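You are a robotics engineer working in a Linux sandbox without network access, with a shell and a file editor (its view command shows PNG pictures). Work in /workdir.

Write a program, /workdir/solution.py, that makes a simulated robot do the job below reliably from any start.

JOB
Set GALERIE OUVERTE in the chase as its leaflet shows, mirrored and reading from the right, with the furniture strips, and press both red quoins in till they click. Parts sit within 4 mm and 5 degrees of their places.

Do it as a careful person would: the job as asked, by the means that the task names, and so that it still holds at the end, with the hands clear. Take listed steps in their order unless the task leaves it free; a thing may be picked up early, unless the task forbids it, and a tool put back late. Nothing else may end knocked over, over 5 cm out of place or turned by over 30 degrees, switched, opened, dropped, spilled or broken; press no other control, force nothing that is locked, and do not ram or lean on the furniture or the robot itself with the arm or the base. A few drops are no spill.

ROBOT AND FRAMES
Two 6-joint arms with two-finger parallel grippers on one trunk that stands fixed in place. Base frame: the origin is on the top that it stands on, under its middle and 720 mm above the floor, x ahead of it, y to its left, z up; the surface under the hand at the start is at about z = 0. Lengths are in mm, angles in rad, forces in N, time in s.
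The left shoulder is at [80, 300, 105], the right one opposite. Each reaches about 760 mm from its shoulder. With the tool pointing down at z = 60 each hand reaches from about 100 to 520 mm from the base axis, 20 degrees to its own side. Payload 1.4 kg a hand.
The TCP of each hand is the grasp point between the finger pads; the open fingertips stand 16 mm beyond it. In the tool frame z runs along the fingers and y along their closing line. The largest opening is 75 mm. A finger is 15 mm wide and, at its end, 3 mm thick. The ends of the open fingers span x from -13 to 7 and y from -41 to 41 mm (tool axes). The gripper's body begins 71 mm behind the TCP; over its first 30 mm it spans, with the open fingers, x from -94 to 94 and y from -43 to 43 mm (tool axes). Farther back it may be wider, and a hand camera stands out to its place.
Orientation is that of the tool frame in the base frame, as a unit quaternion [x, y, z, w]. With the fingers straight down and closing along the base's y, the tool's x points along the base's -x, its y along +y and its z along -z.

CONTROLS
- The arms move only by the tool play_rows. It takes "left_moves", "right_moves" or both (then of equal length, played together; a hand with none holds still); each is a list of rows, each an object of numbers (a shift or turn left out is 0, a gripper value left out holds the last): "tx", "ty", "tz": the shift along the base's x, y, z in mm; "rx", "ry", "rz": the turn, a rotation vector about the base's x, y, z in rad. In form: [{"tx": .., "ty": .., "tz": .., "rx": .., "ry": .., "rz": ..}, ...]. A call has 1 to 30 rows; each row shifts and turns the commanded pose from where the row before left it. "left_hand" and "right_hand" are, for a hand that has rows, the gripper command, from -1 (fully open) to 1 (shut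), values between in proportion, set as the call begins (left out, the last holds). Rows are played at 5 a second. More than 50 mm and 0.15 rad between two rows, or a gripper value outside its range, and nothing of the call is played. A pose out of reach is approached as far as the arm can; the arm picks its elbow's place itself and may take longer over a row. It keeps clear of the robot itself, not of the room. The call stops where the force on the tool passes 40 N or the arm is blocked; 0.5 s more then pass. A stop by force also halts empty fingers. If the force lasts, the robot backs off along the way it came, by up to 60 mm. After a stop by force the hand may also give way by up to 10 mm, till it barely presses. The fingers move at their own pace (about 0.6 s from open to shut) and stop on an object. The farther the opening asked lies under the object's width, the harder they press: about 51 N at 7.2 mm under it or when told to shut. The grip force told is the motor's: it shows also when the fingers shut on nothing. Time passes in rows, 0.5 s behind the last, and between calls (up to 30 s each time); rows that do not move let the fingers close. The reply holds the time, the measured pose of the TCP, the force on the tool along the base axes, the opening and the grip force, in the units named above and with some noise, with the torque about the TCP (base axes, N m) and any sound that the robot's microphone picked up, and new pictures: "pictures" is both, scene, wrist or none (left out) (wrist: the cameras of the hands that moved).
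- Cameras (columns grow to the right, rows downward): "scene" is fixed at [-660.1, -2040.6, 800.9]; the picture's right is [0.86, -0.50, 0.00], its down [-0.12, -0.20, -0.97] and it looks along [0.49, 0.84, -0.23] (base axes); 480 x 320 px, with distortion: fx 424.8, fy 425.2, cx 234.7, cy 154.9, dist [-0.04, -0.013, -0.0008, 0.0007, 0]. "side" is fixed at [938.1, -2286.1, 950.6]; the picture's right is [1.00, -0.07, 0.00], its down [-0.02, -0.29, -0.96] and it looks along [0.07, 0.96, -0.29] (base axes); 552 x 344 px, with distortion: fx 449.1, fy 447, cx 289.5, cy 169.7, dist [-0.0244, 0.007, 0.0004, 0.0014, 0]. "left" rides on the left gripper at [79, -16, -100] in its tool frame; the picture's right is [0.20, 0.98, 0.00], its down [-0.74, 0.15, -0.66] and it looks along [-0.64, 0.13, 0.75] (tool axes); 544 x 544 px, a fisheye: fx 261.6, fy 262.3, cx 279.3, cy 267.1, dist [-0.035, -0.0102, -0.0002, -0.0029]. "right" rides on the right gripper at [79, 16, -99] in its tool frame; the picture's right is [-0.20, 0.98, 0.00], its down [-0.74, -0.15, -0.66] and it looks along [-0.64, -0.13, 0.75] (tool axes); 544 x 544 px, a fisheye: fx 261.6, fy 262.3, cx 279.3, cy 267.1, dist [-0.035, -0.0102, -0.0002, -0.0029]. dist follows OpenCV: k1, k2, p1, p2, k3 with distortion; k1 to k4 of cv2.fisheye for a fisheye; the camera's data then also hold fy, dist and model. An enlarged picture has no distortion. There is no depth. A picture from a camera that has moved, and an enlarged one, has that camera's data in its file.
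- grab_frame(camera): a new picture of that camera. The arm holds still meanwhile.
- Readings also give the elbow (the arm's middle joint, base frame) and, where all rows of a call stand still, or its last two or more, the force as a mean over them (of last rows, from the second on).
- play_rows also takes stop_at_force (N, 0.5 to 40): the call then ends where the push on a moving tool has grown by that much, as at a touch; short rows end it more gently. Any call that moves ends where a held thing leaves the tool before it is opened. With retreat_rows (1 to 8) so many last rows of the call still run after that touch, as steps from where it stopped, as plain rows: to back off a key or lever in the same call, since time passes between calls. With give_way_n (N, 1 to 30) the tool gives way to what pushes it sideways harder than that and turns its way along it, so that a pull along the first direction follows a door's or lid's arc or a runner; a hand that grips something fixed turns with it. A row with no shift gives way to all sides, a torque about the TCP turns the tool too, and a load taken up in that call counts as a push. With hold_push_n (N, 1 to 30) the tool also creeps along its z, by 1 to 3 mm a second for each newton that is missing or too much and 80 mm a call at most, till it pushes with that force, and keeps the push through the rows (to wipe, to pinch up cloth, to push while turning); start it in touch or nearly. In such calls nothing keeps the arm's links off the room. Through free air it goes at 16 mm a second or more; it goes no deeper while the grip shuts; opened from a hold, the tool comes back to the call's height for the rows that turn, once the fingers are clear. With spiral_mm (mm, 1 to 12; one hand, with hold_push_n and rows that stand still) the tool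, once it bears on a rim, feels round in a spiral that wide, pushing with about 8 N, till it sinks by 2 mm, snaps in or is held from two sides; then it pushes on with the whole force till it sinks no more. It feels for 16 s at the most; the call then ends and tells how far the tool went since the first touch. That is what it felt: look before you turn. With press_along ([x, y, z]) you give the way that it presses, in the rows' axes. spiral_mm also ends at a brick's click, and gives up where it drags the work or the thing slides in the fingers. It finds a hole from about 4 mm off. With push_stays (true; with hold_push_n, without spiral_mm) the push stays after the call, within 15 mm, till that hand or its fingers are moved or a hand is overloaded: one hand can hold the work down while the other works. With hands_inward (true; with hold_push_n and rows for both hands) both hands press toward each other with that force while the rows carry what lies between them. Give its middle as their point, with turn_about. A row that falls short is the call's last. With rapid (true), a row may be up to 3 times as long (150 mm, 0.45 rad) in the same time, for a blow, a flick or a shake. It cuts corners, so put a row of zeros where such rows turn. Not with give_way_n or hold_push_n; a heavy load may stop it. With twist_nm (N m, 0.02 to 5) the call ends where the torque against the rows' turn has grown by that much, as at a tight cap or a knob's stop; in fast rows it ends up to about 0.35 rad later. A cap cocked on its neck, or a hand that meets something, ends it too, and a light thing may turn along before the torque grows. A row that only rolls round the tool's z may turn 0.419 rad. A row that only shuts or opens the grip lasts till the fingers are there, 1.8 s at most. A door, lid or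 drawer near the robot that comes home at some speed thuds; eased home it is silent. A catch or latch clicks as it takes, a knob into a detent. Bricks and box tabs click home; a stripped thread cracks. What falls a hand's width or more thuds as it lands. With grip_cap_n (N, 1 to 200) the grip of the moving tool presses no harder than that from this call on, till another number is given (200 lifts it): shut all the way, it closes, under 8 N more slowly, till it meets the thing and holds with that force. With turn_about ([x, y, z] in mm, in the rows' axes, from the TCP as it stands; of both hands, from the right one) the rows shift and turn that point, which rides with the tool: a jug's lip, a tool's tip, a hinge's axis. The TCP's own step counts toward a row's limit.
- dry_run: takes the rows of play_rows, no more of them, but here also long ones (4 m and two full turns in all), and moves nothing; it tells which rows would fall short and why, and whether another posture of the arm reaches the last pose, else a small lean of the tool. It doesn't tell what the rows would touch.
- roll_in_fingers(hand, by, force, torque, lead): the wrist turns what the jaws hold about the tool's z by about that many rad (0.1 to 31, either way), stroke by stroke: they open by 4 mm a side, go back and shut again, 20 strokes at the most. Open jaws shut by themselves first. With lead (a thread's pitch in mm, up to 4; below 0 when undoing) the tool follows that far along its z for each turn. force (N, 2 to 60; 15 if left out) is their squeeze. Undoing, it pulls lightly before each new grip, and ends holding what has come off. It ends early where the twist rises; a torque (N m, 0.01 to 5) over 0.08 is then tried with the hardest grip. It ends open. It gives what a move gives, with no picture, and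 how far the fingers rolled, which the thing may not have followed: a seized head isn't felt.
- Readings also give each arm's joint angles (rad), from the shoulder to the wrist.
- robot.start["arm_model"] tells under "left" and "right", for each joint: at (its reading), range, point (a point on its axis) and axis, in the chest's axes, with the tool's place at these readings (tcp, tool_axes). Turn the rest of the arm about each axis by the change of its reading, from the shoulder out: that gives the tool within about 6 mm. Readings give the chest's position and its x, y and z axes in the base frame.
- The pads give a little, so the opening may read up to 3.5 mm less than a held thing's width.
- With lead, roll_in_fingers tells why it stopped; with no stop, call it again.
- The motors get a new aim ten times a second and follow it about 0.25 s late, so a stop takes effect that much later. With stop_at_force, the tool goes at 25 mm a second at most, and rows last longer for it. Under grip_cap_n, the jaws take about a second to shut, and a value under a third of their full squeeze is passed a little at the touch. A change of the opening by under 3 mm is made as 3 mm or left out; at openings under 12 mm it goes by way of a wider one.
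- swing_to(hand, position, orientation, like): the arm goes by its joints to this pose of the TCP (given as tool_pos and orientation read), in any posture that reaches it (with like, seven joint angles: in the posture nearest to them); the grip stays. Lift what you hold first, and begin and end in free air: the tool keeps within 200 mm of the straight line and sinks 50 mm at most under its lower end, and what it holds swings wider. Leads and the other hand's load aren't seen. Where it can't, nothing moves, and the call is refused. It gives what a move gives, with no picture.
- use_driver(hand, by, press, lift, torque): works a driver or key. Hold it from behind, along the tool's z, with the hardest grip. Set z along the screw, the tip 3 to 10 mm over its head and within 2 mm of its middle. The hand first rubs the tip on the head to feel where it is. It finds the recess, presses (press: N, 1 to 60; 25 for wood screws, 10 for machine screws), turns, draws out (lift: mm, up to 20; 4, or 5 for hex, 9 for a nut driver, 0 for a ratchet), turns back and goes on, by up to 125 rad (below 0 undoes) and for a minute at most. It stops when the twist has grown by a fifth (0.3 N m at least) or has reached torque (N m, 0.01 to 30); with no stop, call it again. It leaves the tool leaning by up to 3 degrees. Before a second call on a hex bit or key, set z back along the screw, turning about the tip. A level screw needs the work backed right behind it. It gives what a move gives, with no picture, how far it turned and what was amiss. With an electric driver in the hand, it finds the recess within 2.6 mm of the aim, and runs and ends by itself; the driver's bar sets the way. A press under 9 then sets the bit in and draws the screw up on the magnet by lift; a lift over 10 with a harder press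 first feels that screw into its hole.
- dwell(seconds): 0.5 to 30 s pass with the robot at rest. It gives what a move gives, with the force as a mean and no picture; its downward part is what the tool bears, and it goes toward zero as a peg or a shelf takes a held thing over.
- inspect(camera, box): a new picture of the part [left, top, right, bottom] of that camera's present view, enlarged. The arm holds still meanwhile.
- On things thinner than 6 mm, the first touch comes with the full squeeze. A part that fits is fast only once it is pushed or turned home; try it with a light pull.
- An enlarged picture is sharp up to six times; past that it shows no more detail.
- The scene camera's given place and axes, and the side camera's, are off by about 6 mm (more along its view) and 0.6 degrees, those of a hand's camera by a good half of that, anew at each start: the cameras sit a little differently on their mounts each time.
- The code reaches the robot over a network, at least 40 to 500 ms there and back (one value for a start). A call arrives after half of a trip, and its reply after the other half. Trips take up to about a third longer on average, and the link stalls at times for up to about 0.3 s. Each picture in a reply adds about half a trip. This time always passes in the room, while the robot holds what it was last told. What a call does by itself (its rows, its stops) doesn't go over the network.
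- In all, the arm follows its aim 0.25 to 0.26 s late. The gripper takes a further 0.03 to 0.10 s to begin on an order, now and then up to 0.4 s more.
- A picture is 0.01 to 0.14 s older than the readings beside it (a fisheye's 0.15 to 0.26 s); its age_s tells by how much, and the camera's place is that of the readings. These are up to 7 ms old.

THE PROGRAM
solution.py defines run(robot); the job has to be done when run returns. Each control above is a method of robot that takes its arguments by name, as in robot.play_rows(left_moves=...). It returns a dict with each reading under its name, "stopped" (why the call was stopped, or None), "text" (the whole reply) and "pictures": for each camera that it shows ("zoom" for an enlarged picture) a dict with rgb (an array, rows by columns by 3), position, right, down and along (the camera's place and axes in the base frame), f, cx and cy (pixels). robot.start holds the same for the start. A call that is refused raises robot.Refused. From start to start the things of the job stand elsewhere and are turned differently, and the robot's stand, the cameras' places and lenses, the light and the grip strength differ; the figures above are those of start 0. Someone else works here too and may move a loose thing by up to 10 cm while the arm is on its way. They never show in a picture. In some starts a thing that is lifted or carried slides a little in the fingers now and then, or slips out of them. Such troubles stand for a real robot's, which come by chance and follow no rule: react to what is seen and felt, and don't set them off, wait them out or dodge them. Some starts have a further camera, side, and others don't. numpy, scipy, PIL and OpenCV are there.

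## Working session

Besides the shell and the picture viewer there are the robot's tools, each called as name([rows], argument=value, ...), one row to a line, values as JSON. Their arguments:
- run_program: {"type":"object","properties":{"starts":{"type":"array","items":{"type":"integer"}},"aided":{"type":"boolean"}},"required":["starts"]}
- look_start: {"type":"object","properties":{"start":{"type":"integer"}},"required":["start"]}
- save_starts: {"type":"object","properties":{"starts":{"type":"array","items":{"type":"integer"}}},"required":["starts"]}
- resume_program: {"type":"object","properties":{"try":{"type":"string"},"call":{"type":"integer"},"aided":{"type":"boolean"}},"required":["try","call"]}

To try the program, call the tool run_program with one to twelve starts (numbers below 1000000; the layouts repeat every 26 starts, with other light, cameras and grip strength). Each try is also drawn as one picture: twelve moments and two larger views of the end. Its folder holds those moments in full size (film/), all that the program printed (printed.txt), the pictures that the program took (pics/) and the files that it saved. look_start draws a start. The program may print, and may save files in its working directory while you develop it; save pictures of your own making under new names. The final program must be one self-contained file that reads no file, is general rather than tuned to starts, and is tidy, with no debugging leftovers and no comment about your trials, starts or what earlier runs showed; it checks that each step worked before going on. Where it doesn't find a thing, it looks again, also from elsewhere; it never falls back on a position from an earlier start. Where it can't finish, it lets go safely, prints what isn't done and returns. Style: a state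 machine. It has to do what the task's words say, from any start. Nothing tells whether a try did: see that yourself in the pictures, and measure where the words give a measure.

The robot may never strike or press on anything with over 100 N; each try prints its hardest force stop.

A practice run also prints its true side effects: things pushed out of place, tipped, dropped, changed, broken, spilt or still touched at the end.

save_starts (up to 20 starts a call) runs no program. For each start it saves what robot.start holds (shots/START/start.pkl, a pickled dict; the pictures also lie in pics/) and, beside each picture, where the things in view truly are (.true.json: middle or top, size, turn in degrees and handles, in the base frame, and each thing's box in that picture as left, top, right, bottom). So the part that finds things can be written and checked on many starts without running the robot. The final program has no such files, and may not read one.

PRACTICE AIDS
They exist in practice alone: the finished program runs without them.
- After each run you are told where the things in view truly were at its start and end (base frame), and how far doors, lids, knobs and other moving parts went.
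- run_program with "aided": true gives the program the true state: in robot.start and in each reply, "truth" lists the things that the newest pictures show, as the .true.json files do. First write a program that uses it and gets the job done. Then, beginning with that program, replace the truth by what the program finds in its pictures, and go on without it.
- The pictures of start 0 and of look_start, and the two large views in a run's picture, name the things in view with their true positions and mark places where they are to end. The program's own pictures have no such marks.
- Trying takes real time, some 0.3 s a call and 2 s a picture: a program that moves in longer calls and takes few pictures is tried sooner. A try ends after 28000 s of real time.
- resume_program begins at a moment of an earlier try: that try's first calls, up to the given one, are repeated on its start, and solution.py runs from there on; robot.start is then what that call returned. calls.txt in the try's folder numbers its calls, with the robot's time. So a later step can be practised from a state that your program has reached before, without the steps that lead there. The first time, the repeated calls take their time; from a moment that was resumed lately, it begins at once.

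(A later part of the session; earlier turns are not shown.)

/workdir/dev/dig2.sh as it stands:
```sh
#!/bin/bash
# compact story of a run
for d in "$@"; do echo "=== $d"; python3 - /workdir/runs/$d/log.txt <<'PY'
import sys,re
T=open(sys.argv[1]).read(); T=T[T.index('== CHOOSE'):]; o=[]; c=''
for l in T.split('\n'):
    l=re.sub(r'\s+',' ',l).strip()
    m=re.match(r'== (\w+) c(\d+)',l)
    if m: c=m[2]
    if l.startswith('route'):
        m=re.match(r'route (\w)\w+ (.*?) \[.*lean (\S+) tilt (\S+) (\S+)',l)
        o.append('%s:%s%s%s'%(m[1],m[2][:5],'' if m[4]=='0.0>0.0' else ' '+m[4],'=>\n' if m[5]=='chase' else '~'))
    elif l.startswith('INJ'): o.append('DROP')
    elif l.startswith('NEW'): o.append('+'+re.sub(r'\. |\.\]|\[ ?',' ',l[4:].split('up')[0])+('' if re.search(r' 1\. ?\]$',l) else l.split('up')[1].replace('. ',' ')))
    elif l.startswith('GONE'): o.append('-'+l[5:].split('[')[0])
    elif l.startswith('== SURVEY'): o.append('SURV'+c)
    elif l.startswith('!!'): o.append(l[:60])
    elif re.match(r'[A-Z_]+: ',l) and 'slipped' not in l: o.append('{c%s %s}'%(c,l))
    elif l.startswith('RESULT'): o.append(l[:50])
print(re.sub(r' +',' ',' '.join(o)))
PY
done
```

```bash
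cd /workdir; cat > dev/dig3.sh <<'EOF'
#!/bin/bash
# only the oddities of runs
for d in "$@"; do echo "=== $d: $(/workdir/dev/dig2.sh $d | tail -n +2 | tr '\n' ' ' | sed -E 's/[rl]:[A-Za-z ]{1,5}(~|=>)//g; s/!! call [0-9]+ heard[^]]*\]/snap/g; s/RESULT all done//; s/ +/ /g' | cut -c1-${W:-600}) pushes $(grep -c '^== PUSH' /workdir/runs/$d/log.txt)"; done
EOF
chmod +x dev/dig3.sh; dev/dig3.sh $(ls runs | grep ^028); awk '/^== SET .*long strip., 16/{c=1} c' runs/028_start204/log.txt | cut -c1-150 | head -60
```

```text
=== 028_start20:  +quoin 456 -294 21 -2 +E 420 259 24 -1 -E {c449 PICK: the E is not where it was} snap snap t 910  pushes 17
=== 028_start200: SURV21 +quoin 464 -282 21 2 +short strip 463 217 20 2 snap snap t 1008  pushes 18
=== 028_start201: SURV22 +short strip 474 183 20 -1 -long strip {c43 PUT_ASIDE: the short strip doesn't get down to the board} +long strip 335 95 20 1 {c64 PICK: the short strip is not where it was} +short strip 297 78 27 41 r:short 0.3>0.0=> !! call 70 play_rows STOPPED None ['right hand out of reach, !! call 71 play_rows STOPPED None ['right hand out of reach, !! call 72 play_rows STOPPED None ['right hand out of reach, !! call 73 play_rows STOPPED None ['right hand out of reach, !! call 74 play_rows STOPPED None ['right hand out of reach, !! call 75 play_rows STOPPED None ['right hand out of reach, !! call 7 pushes 17
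=== 028_start202:  +quoin 456 -293 21 -2 snap snap t 917  pushes 17
=== 028_start203: SURV21 +quoin 454 -326 21 -1 +short strip 472 174 20 -1 snap snap t 972  pushes 17
=== 028_start204: SURV22 +quoin 429 -328 21 -3 +E 331 259 24 -8 -E +short strip 467 170 20 -3 {c596 SET: the quoin doesn't go in} !! call 616 play_rows STOPPED None ["right hand out of reach !! call 617 play_rows STOPPED None ["right hand out of reach {c614 PUT_ASIDE: a pose was out of reach} !! call 618 play_rows STOPPED None ["right hand out of reach {c617 PUT_ASIDE: a pose was out of reach} !! call 619 play_rows STOPPED None ["right hand out of reach {c618 PUT_ASIDE: a pose was out of reach} !! call 620 play_rows STOPPED None ["right hand out of reach {c619 PUT_ASIDE: a pose was out of reach} !! call 621 pla pushes 17
=== 028_start205: SURV22 +quoin 451 -309 21 -0 +short strip 467 190 20 -0 snap snap t 966  pushes 18
=== 028_start206: SURV21 +quoin 439 -295 21 -2 +short strip 470 204 20 -2 {c489 PUT_ASIDE: the place on the board won't do} -chase -short strip -G -A -L -E -R -I -E -long strip -O -U -V -E -R -T {c498 PICK: the chase is not where it was} SURV504 +chase 274 -120 20 -2 +short strip 280 -214 23 88 +G 320 -191 26 -2 +A 321 -159 26 -2 +L 322 -130 26 -2 +E 323 -105 26 -2 +R 324 -78 26 -2 +I 325 -53 26 -1 +E 325 -33 26 -2 +long strip 293 -112 23 -2 +O 260 -191 26 -2 +U 261 -164 26 -2 +V 262 -136 26 -2 +E 263 -109 26 -2 +R 264 -82 26 -2 +T 265 -55 26 -2 snap snap t 953  pushes 17
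=== 028_start22:  +quoin 430 -328 21 -3 snap snap t 997  pushes 17
=== 028_start23: SURV22 +quoin 451 -309 21 -1 -A +short strip 466 190 20 -0 +A 339 170 23 5 snap snap t 1152  pushes 17
=== 028_start24: SURV22 +short strip 470 205 20 -2 snap snap t 938  pushes 17
=== 028_start25:  +quoin 443 -298 21 -3 snap snap t 1052  pushes 17
== SET c576 t859 ('long strip', 16)
    travel c578(2) r err [-0.3 -1.   0.5 -0.2  0.  -0.7] aim-rd [ 0.3  0.9 -0.3] F [1.3 1.9 0.4] w 15.9
  look c579 n 1347 0.94 innov [-0.8 -0.7  0.3 -0.1  0.3 -0. ] 1.8s low: []
     held long strip [64.86  0.93  0.92] [-1.  -0.1  0.4  0.  -0.1 -0.1]
    creep  c581(2) r err [-0.4 -0.4 -0.4  0.2  0.2  0.1] aim-rd [ 1.   0.8 -1.1] F [-0.3  0.7 -0.8] w 15.9
    creep  c583(2) r err [ 0.6  0.6 -0.1  0.4 -0.2 -0.1] aim-rd [ 0.3 -0.3 -2.1] F [ 0.3  0.7 -0.8] w 15.9
    creep  c584(1) r err [-0.1  3.5  0.6  0.6 -0.3 -0.1] aim-rd [ 0.5 -3.7 -0.7] F [-0.7  0.8 -0.1] w 15.9
    creep  c586(2) r err [ 0.4  2.4  3.5  0.7 -0.1  0. ] aim-rd [-0.3 -5.4 -8.5] F [-0.1 -1.1  5.5] w 15.9
== CHECK c588 t877 ('long strip', 16)
  look c589 n 1367 0.92 innov [-0.2  0.4 -0.1  0.2 -0.2  0.2] 1.7s low: ['long strip 116 0.57']
     unsure long strip [116.77   0.57   0.48] [1.6 0.3 0.  0.  0.  0. ]
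   off slot [-10.3   0.4   0.9   1.2  17.3   0.4]
== CHOOSE c589 t877 
   route right quoin [ 430. -329.] toolyaw -3 open 72 lean -0.00 tilt 0.0>0.0 chase 0.0s
== PICK c589 t877 ('quoin', 17)
    travel c590(1) r err [ 0.6  2.   1.   0.1 -0.6  0.4] aim-rd [-0.5 -2.  -1. ] F [-2.3  0.  -1.2] w 72.0
  look c591 n 380 0.99 innov [ 1.4 -0.6 -0.5 -0.1  0.   0.1] 0.2s low: []
     unsure quoin [120.76   1.     1.  ] [-0.8 -0.3 -0.  -0.  -0.  -0. ]
    creep  c595(4) r err [ 0.9  0.1 -0.6 -0.1 -0.1 -0.3] aim-rd [ 0.3 -1.1  0.9] F [-0.4 -0.4 -0.3] w 72.0
== SET c596 t889 ('quoin', 17)
    travel c598(2) r err [ 0.4 -0.6  1.5  0.   0.2 -0.2] aim-rd [-0.3  0.4 -1.2] F [-1.9 -1.1 -1.3] w 49.1
  look c599 n 1508 0.88 innov [ 0.   0.  -0.2  0.2 -0.2  0.1] 1.6s low: ['E 56 0.58']
     held quoin [93.25  0.76  0.76] [-0.8 -0.  -0.6  0.3  1.2 -0.2]
    creep  c601(2) r err [-0.1 -0.7  0.2  0.   0.4 -0.2] aim-rd [ 1.4  2.2 -0.1] F [-2.1 -0.5 -1.8] w 49.1
    creep  c607(6) r err [-0.6 -0.6  4.9  0.   0.1 -0. ] aim-rd [  1.6  -0.8 -11.7] F [-0.7 -0.2  8.9] w 49.1
    creep  c608(1) r err [-4.3 -0.5  5.3 -0.1  0.6 -0.2] aim-rd [ 4.5  0.3 -5. ] F [-2.4 -0.3  2.4] w 49.1
    creep  c614(6) r err [ 0.3  0.3 12.6 -0.  -0.  -0. ] aim-rd [  0.   -0.9 -19.6] F [-0.8 -6.5 20.1] w 49.1
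SET: the quoin doesn't go in
== RECOVER c614 t911 ('quoin', 17)
== PUT_ASIDE c614 t911 ('quoin', 17)
   !! call 616 play_rows STOPPED None ["right hand out of reach, approached as far as the arm can: row 4 (row 4: the arm would meet the robot's body; 
   !! call 617 play_rows STOPPED None ["right hand out of reach, approached as far as the arm can: row 1 (row 1: the arm would meet the robot's body; 
    travel c617(2) r err [ 5.8 35.1  1.9 -0.3 -0.3 -0.8] aim-rd [0. 0. 0.] F [2.2 0.9 0.9] w 49.1
PUT_ASIDE: a pose was out of reach
== RECOVER c617 t915 ('quoin', 17)
== PUT_ASIDE c617 t915 ('quoin', 17)
   !! call 618 play_rows STOPPED None ["right hand out of reach, approached as far as the arm can: row 1 (row 1: the arm would meet the robot's body; 
    travel c618(1) r err [ 5.8 35.1  1.9 -0.3 -0.3 -0.8] aim-rd [0. 0. 0.] F [ 1.   0.9 -0.5] w 49.1
PUT_ASIDE: a pose was out of reach
== RECOVER c618 t916 ('quoin', 17)
== PUT_ASIDE c618 t916 ('quoin', 17)
   !! call 619 play_rows STOPPED None ["right hand out of reach, approached as far as the arm can: row 1 (row 1: the arm would meet the robot's body; 
    travel c619(1) r err [ 5.8 35.1  1.9 -0.3 -0.3 -0.8] aim-rd [0. 0. 0.] F [1.2 1.9 0.1] w 49.1
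PUT_ASIDE: a pose was out of reach
== RECOVER c619 t917 ('quoin', 17)
== PUT_ASIDE c619 t917 ('quoin', 17)
   !! call 620 play_rows STOPPED None ["right hand out of reach, approached as far as the arm can: row 1 (row 1: the arm would meet the robot's body; 
    travel c620(1) r err [ 5.8 35.1  1.9 -0.3 -0.3 -0.8] aim-rd [0. 0. 0.] F [ 1.2  0.6 -0.1] w 49.1
PUT_ASIDE: a pose was out of reach
== RECOVER c620 t918 ('quoin', 17)
== PUT_ASIDE c620 t918 ('quoin', 17)
   !! call 621 play_rows STOPPED None ["right hand out of reach, approached as far as the arm can: row 1 (row 1: the arm would meet the robot's body; 
    travel c621(1) r err [ 5.7 35.1  1.8 -0.3 -0.3 -0.8] aim-rd [0. 0. 0.] F [ 1.2  1.4 -0.2] w 49.1
PUT_ASIDE: a pose was out of reach
== RECOVER c621 t918 ('quoin', 17)
== PUT_ASIDE c621 t918 ('quoin', 17)
   !! call 622 play_rows STOPPED None ["right hand out of reach, approached as far as the arm can: row 1 (row 1: the arm would meet the robot's body; 
    travel c622(1) r err [ 5.7 35.1  1.8 -0.3 -0.3 -0.8] aim-rd [0. 0. 0.] F [ 1.3  0.1 -0.3] w 49.1
PUT_ASIDE: a pose was out of reach
== RECOVER c622 t919 ('quoin', 17)
```

```bash
cd /workdir; wc -l dev/p*.py dev/main.py; cat dev/build.sh; cat dev/stub.py
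```

```text
   303 dev/p1_model.py
   239 dev/p2_vision.py
   288 dev/p2b_detect.py
   197 dev/p3_arm.py
   741 dev/p4_job.py
  1795 dev/main.py
  3563 total
#!/bin/bash
cd /workdir/dev
python3 - <<'PY'
import os
s=''.join(open(f).read() for f in ('p1_model.py','p2_vision.py','p2b_detect.py','p3_arm.py','p4_job.py') if os.path.exists(f))
s=s.replace('#GLYPHS#\n',open('glyphs.txt').read() if os.path.exists('glyphs.txt') else 'GLYPHS = {}\n')
open('main.py','w').write(s.rstrip()+'\n')
PY
import sys
sys.path.insert(0,'/workdir/dev')
import wrap
def run(robot): wrap.run(robot)
```

```bash
cd /workdir/dev; sed -n 1,420p p4_job.py
```

```text
# ---------------------------------------------------------------------------- the forme

LETTER_GAP = 0.27


@dataclass(eq=False)
class Slot:
    """A part's place in the chase's frame.

    The part is lowered a little off its place, shoved against its neighbour while it is held, and
    pushed home once the finger on its far side is out.  Where it only just fits, it is shoved at
    the entry height, over the rim and with its leading edge tilted down, and lowered afterwards.
    slack is the sum of the small gaps between it and the start of its line.
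    """
    kind: str
    place: np.ndarray
    shove: np.ndarray
    push: np.ndarray
    entry: float = 0.0
    tilt: float = 0.0
    slack: float = 0.0
    part: Thing = None
    checked: bool = False
    checked_again: bool = False
    fixes: int = 0
    presses: int = 0
    clicked: bool = False

    @property
    def rest_height(self):
        return BOARD_TOP + FLOOR + QUOIN_PROUD * (self.kind == "quoin")


def forme():
    """The slots in the leaflet's order, each line reading from the right."""
    thickness, short_length, _ = BAR_SIZE["short strip"]
    far, right = HOLLOW[0] / 2, thickness - HOLLOW[1] / 2
    slots = [Slot("short strip", flat(far - short_length / 2, right - thickness / 2, FLOOR, np.pi / 2),
                  AHEAD, RIGHTWARD)]
    for word in ("GALERIE", "OUVERTE"):
        edge = right
        for count, letter in enumerate(word, 1):
            edge += LETTER_GAP + LETTER_WIDTH[letter]
            place = flat(far - LETTER_DEPTH / 2, edge - LETTER_WIDTH[letter] / 2, FLOOR)
            slots.append(Slot(letter, place, RIGHTWARD, AHEAD, slack=count * LETTER_GAP))
        slots[-1].entry = 15.0
        far -= LETTER_DEPTH + thickness
        slots.append(Slot("long strip", flat(far + thickness / 2, right + BAR_SIZE["long strip"][1] / 2, FLOOR),
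                          RIGHTWARD, AHEAD, entry=12.5, tilt=0.05))
    return slots + [Slot("quoin", flat(far - BAR_SIZE["quoin"][0] / 2, seat, FLOOR), AHEAD, np.zeros(3),
                         entry=13.5, tilt=0.08) for seat in SEATS]


# ---------------------------------------------------------------------------- routes

TRAVEL_HEIGHT = 72.0    # of the empty tool
CARRY_HEIGHT = 48.0     # of a carried part's underside
HOVER = 34.0            # of the tool over where it grips or lets go
PARKED = {"left": flat(300, 310, 90, -0.8) @ DOWN, "right": flat(290, -270, 90, 1.0) @ DOWN}
DOMAIN = {"left": (-40.0, np.inf), "right": (-np.inf, 110.0)}      # in y, clear of the other hand
MOST_LEAN = (-0.7, 0.55)    # of the hand about its closing line, with the camera down and up
FINGER_ROOT = (-50.0, -94.0, 9.0, 33.0)
BODY = np.array([(x, y, -68 if x < 30 else -85) for x in np.linspace(-94, 100, 12) for y in range(-60, 61, 15)])


@dataclass
class Route:
    """A way to move a part: hold is the tool's pose in the part's frame.  The goal lies in the
    chase's frame if the route ends in the part's slot, and else in the board's."""
    arm: Arm
    part: Thing
    hold: np.ndarray
    opening: float
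    goal: np.ndarray
    into_chase: bool


def at_height(matrix, height):
    return shifted(matrix, z=height - matrix[2, 3])


def hover_over(part, place, hold):
    """The tool's pose for a hold, drawn back upward in the plane of the fingers till they clear the part."""
    tool, top = place @ hold, part.at(place).corners()[:, 2].max()
    way = UP - tool[2, 1] * tool[:3, 1]
    return pose(max(HOVER, top + TIP + 14 - tool[2, 3]) * way / way[2]) @ tool


def lie_of(part):
    """The pose that a part is taken to have: flat on one of its faces, unless it leans well off that."""
    level = laid_flat(part.pose)
    return part.pose if length(difference(level, part.pose)[3:]) > 0.3 else part.centred(level, part.centre).pose


def width_held(part, hold):
    return np.abs(hold[:3, 1]) @ part.size


def setting_holds(part):
    """The ways to hold a part for setting it.  In the chase there is room for the fingers on two sides only."""
    yaws = (0.0, np.pi) if part.kind == "quoin" else (np.pi / 2, -np.pi / 2)
    clear_of_neighbour = max(0.0, 10.5 - part.size[1] / 2)
    tips = (5.0, 8.0) if "strip" in part.kind else (7.0, 11.0) if part.is_letter else (8.5, 11.5)
    return [flat(0, clear_of_neighbour, height + TIP, yaw) @ DOWN for height in tips for yaw in yaws]


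def passing_holds(part, place):
    """The ways to hold a part that lies at a place in any attitude, the plainest first."""
    axes = (0,) if "strip" in part.kind else (1, 0, 2) if part.kind == "quoin" else (0, 1, 2)
    offsets = (0, 35, -35) if "strip" in part.kind else (0,)
    up = place[2, :3]
    for height, lean, offset, axis, sign in itertools.product((5, 11, 17), (0, 0.35, -0.35, MOST_LEAN[1]),
                                                              offsets, axes, (-1, 1)):
        closing = sign * np.eye(3)[axis]
        if abs(closing @ up) < 0.6:
            down = (closing @ up * closing - up) / length(np.cross(closing, up))
            depth = 0.5 / np.abs(down / part.size).max()
            tip = height + 9 * abs(lean)
            if tip < 2 * depth - 4:
                frame = pose((0, offset, part.size[2] / 2), np.c_[np.cross(closing, down), closing, down])
                yield frame @ pose((depth - tip) * UP) @ turn((0, lean, 0)) @ pose(-TIP * UP)


def ways_down(hold):
    """The attitudes in which a part that is held so can be let go, the most upright first.

    Where the hand can't lean far enough to lay it flat, it is stood on an edge, from which it
    drops on to the face.
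    """
    for up in (UP, RIGHTWARD, -RIGHTWARD, AHEAD, -AHEAD, -UP):
        lean = np.arctan2(up @ hold[:3, 0], -up @ hold[:3, 2])
        allowed = np.clip(lean, *MOST_LEAN)
        if abs(up @ hold[:3, 1]) < 0.5 and abs(lean - allowed) < 0.4:
            yield raising(hold[:3, :3] @ (np.sin(allowed), 0, -np.cos(allowed)))


def hand_points(opening, margin):
    """Points all over both fingers, grown by a margin, and on the hand's body, in the tool's frame."""
    sections = np.r_[np.linspace(*FINGER[:2], 10), np.linspace(FINGER[1], FINGER_ROOT, 8)]
    fingers = [(x, side * (opening / 2 + y), height + margin) for height, back, front, thickness in sections
               for x in np.linspace(back - margin, front + margin, 8)
               for y in (0, thickness + margin) for side in (-1, 1)]
    return np.r_[fingers, BODY]


def opening_for(scene, part, place, hold):
    """An opening with which the hand gets down to a part at a place, or None."""
    for room, margin in ((22, 3.0), (14, 2.0), (9, 1.0), (6, 0.0)):
        opening = min(width_held(part, hold) + room, FULL_OPENING)
        if scene.is_clear(apply(place @ hold, hand_points(opening, margin)), part):
            return opening
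    return None


def access(scene, arm, part, place, hold, margin=0.025):
    """As opening_for, if the arm also reaches the hold and the air above it, this far from its joints' limits."""
    tool, (low, high) = place @ hold, DOMAIN[arm.side]
    way = (tool, shifted(hover_over(part, place, hold), z=2))
    is_reached = low < tool[1, 3] < high and all(arm.reaches(each, margin) for each in way)
    return opening_for(scene, part, place, hold) if is_reached else None


def setting_route(scene, arm, part, place, slot, margin=0.025):
    """The route that takes a part from a place straight to its slot, or None."""
    goals = (slot.place, slot.place @ HALF_TURN) if "strip" in part.kind else (slot.place,)
    for hold, goal in itertools.product(setting_holds(part), goals if tilt_of(place) < 0.1 else ()):
        faces_well = abs(yaw_of(goal @ hold) - np.pi / 4) < 1
        opening = faces_well and access(scene, arm, part, place, hold, margin)
        if opening and arm.reaches(hover_over(part, scene.chase.pose @ goal, hold), 0.025):
            return Route(arm, part, hold, opening, goal, True)
    return None


def moves_left(scene, arms, part, place, slot, margin):
    """How many moves over the board a part at a place needs at most before it can be set."""
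    quarters = quarters_of(place)
    if not quarters:
        return 0 if setting_route(scene, arms["right"], part, place, slot, margin) else 1
    righting = [hold for hold in passing_holds(part, place) if quarters_of(next(ways_down(hold), place)) < quarters]
    is_ready = any(access(scene, arm, part, place, hold, margin) for hold in righting for arm in arms.values())
    return 2 * quarters + (not is_ready)


def free_places(scene, part, attitude, toward):
    """Places on the board with room around a part in an attitude, those on its way to a pose first."""
    spots = apply(scene.board.pose, square_grid(BOARD_TOP * UP, 15, 25.0).reshape(-1, 3))
    yaws = np.arange(-4, 4) * np.pi / 4
    distances = np.linalg.norm(spots - part.centre, axis=1) + 1.3 * np.linalg.norm(spots - toward[:3, 3], axis=1)
    turning = np.abs(wrap(yaws - yaw_of(toward))) + 0.5 * np.abs(wrap(yaws - yaw_of(part.pose)))
    for index in np.argsort(distances[:, None] + 60 * turning, axis=None):
        stand_in = part.stood(turn(yaws[index % len(yaws)] * UP) @ attitude, spots[index // len(yaws)])
        on_board = apply(inverse(scene.board.pose), stand_in.corners(12))[:, :2]
        if np.all(np.abs(on_board) < scene.board.size[:2] / 2) and scene.is_free(stand_in.corners(22), part):
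            yield stand_in.pose


def come_to_rest(part):
    """The pose in which a part that is let go over the board ends."""
    return part.stood(laid_flat(part.pose), (*part.centre[:2], BOARD_TOP)).pose


def passing_route(scene, arms, part, slot):
    """A route to a free place from which a part is nearer to being set, or None."""
    now, toward = lie_of(part), scene.chase.pose @ slot.place
    left = moves_left(scene, arms, part, now, slot, 0.025)
    for hold, arm in itertools.product(passing_holds(part, now), arms.values()):
        attitude = next(ways_down(hold), None)
        is_useful = attitude is not None and 2 * quarters_of(attitude) < left
        opening = is_useful and access(scene, arm, part, now, hold)
        for place in free_places(scene, part, attitude, toward) if opening else []:
            if (access(scene, arm, part, place, hold, 0.075)
                    and moves_left(scene, arms, part, come_to_rest(part.at(place)), slot, 0.075) < left):
                return Route(arm, part, hold, opening, place, False)
    return None


def route_for(scene, arms, part, slot):
    """A route that brings a part to its slot, else one that brings it nearer, or None."""
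    return setting_route(scene, arms["right"], part, lie_of(part), slot) or passing_route(scene, arms, part, slot)


# ---------------------------------------------------------------------------- the job

BACK_OFF, GAP, BEYOND = 4.0, 8.5, 3.5
MOST_TRIES = 24     # at one slot, counting detours and troubles
MOST_FIXES = 10     # pushes and new settings of one part
MOST_PRESSES = 4
# Ways in which a held part may have slid: along the tool's x and z, and about its y.
SLIDES = ((0, 0, 0), (0, 5, 0), (0, 10, 0), (7, 0, 0), (-7, 0, 0),
          (0, 0, 0.2), (0, 0, -0.2), (0, 3, 0.4), (0, 3, -0.4))
# For each round of views over the board: their shift ahead and outward, and their yaw.
SURVEYS = ((0, 0, 0.0), (0, 40, 0.7), (0, -40, -0.7), (0, 0, 1.3), (-70, 70, -0.3), (-70, -40, 1.0))


class Trouble(Exception):
    """A step has not gone as it should, and the job has to recover."""


class State(enum.Enum):
    FIND_BOARD = enum.auto()
    SURVEY = enum.auto()
    CHOOSE = enum.auto()
    PICK = enum.auto()
    PUT_ASIDE = enum.auto()
    SET = enum.auto()
    CHECK = enum.auto()
    PUSH = enum.auto()
    INSPECT = enum.auto()
    PRESS = enum.auto()
    RECOVER = enum.auto()
    FINISH = enum.auto()
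    DONE = enum.auto()


class Job:
    """The state machine: each state is the method of its name, and returns the next state."""

    def __init__(self, robot):
        self.robot = robot
        self.arms = {side: Arm(robot, side) for side in ("right", "left")}
        self.arm = self.arms["right"]
        self.scene = None
        self.slots, self.amiss = forme(), []
        self.slot = self.route = None
        self.tries = self.surveys = self.unclear_looks = self.failed_looks = 0

    def step(self, state):
        if self.tries >= MOST_TRIES:
            state = State.FINISH
        try:
            return getattr(self, state.name.lower())()
        except (Trouble, self.robot.Refused) as trouble:
            print(f"{state.name}: {trouble}")
            self.tries += 1
            if state is State.FINISH:
                return State.FINISH if self.tries < MOST_TRIES + 3 else State.DONE
            return State.RECOVER if self.scene else State.FINISH

    # ---- moving

    def use(self, arm):
        """Makes an arm the working one, with the other out of its way."""
        for other in self.arms.values():
            if other is not arm and length(difference(other.tool, PARKED[other.side])[:3]) > 30:
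                self.arm = other
                self.travel(PARKED[other.side])
        self.arm = arm

    def expect(self, ran):
        if self.arm.has_lost_hold():
            raise Trouble(f"the {self.arm.held.kind} has slipped out of the fingers")
        if not ran:
            raise Trouble(self.arm.reply["stopped"] or "a pose was out of reach")

    def rise(self, height):
        if self.arm.tool[2, 3] < height - 6:
            self.expect(self.arm.fly(at_height(self.arm.tool, height), 15))

    def travel(self, tool, opening=None):
        self.rise(min(tool[2, 3], TRAVEL_HEIGHT))
        self.expect(self.arm.fly(tool, 30 if self.arm.held else 40, opening))

    def carry_to(self, place):
        """Brings the held part over a place on the board, and higher up if it is turned over on the way."""
        arm = self.arm
        height = CARRY_HEIGHT + 8 * abs(tilt_of(place) - tilt_of(arm.held.pose))
        self.rise(arm.tool[2, 3] + height - arm.held.foot[2])
        self.travel(shifted(place, z=height - BOARD_TOP) @ inverse(arm.grip))

    def overview(self, spot, yaw):
        """Goes high over a spot with open fingers, leaning outward to spare the wrist's range."""
        outward = np.r_[spot[:2] - self.arm.pivots[0, :2], 0]
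        lean = turn(0.15 * np.cross(outward, UP) / length(outward))
        for inward, height in ((0, 115), (0, 95), (30, 90), (60, 90), (100, 90)):
            place = np.r_[spot[:2], height] - inward * outward / length(outward)
            tool = pose(place) @ lean @ turn(yaw * UP) @ DOWN
            if self.arm.reaches(tool, 0.05):
                return self.travel(tool, FULL_OPENING)
        raise Trouble("there is no way to look from above")

    def creep(self, tool, pace, tolerance=None):
        """Moves slowly to a pose among the things; gives how far the tool ends from it."""
        self.expect(self.arm.move(tool, pace))
        if tolerance:
            self.expect(self.arm.settle(tool, tolerance))
        return difference(self.arm.tool, tool)[:3]

    def release(self, room):
        arm, part = self.arm, self.arm.held
        arm.held = None
        self.expect(arm.set_fingers(arm.width + room))
        self.rise(max(TRAVEL_HEIGHT - 6, part.corners()[:, 2].max() + TIP + 12))
        return part

    def place_nearby(self):
        """Another free place on the board that the working hand can put its part on."""
        arm, part, hold = self.arm, self.arm.held, inverse(self.arm.grip)
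        for attitude in ways_down(hold):
            for place in free_places(self.scene, part, attitude, part.pose):
                if length((place - part.pose)[:2, 3]) > 30 and access(self.scene, arm, part, place, hold):
                    return place
        raise Trouble("there is no free place on the board")

    def setting_pose(self, shove, height, tilt=0.0):
        """The tool's pose with the held part this far beyond its slot and over the chase's floor."""
        slot = self.slot
        step = np.r_[shove * slot.shove - GAP * slot.push + height * UP, tilt * np.cross(UP, slot.shove)]
        return self.scene.chase.pose @ nudged(self.route.goal, step) @ inverse(self.arm.grip)

    # ---- looking

    def view(self):
        reply = self.robot.grab_frame(camera=self.arm.side)
        return self.arm.view_in(reply["pictures"][self.arm.side])

    def look(self, unsure=None, lost=None):
        """Takes a picture, and brings the scene, the tool's pose and the grip up to date.

        unsure is a part that may have slid from where it is thought to be, and lost a kind of part
        that may lie anywhere and anyhow.
        """
        arm, scene, view = self.arm, self.scene, self.view()
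        held = [arm.held] if arm.held else []
        found = scene.locate(view, held)
        self.failed_looks = 0 if found else self.failed_looks + 1
        if not found:
            raise Trouble("the picture doesn't show the things that it should")
        arm.learn(view.pose @ inverse(arm.mount))
        if unsure:
            before = unsure.pose
            found[unsure] = best_fit(view, scene.without(unsure), unsure, [(before, SLID, 0)])
            if found[unsure].share < 0.5:
                unsure.pose = before
        if arm.held:
            found[arm.held] = self.measure_grip(view)
        scene.forget_missing(view, held, found)
        scene.discover(view, held, lost)
        return view, found

    def look_at_chase(self, unsure=None):
        was = self.scene.chase
        view, found = self.look(unsure)
        if self.scene.chase is not was:
            raise Trouble("the chase is not where it was")
        return view, found

    def measure_grip(self, view):
        """Finds how the held part sits between the fingers, where it may have slid or swung."""
        arm, axes = self.arm, np.abs(self.arm.tool[:3, :3])
        spread = np.r_[axes @ (4, 0.6, 4), axes @ (0.012, 0.1, 0.012)]
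        guesses = [(arm.tool @ pose((x, 0, z)) @ turn((0, swing, 0)) @ arm.grip, spread, 0.08 * any((x, z, swing)))
                   for x, z, swing in SLIDES]
        found = best_fit(view, self.scene.things, arm.held, guesses, 0.92)
        if found.share > 0.5:
            arm.grip = inverse(arm.tool) @ arm.held.pose
        arm.held.pose = arm.tool @ arm.grip
        return found

    def confirm(self, part):
        """Makes sure from close by that a loose part is what and where it was thought to be."""
        scene, planned = self.scene, lie_of(part)
        view, found = self.look(part)
        if part in scene.loose and tilt_of(planned) < 0.1:
            read = part.is_letter and identify(view, scene.without(part), part.foot, [(list(LETTER_WIDTH), 8)])
            if read and not is_alike(read, part):
                scene.forget(part)
                scene.add(read)
                raise Trouble(f"what was taken for the {part.kind} reads otherwise")
            if not read and min(found[part].share, found[part].both_ways + 0.15) < 0.5:
                scene.forget(part)
        if part not in scene.loose or length(difference(lie_of(part), planned) * (1, 1, 1, 0, 0, 60)) > 8:
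            raise Trouble(f"the {part.kind} is not where it was")

    # ---- judging

    def needed(self):
        return Counter(slot.kind for slot in self.slots if not slot.part)

    def at_hand(self):
        return Counter(part.kind for part in self.scene.loose)
```

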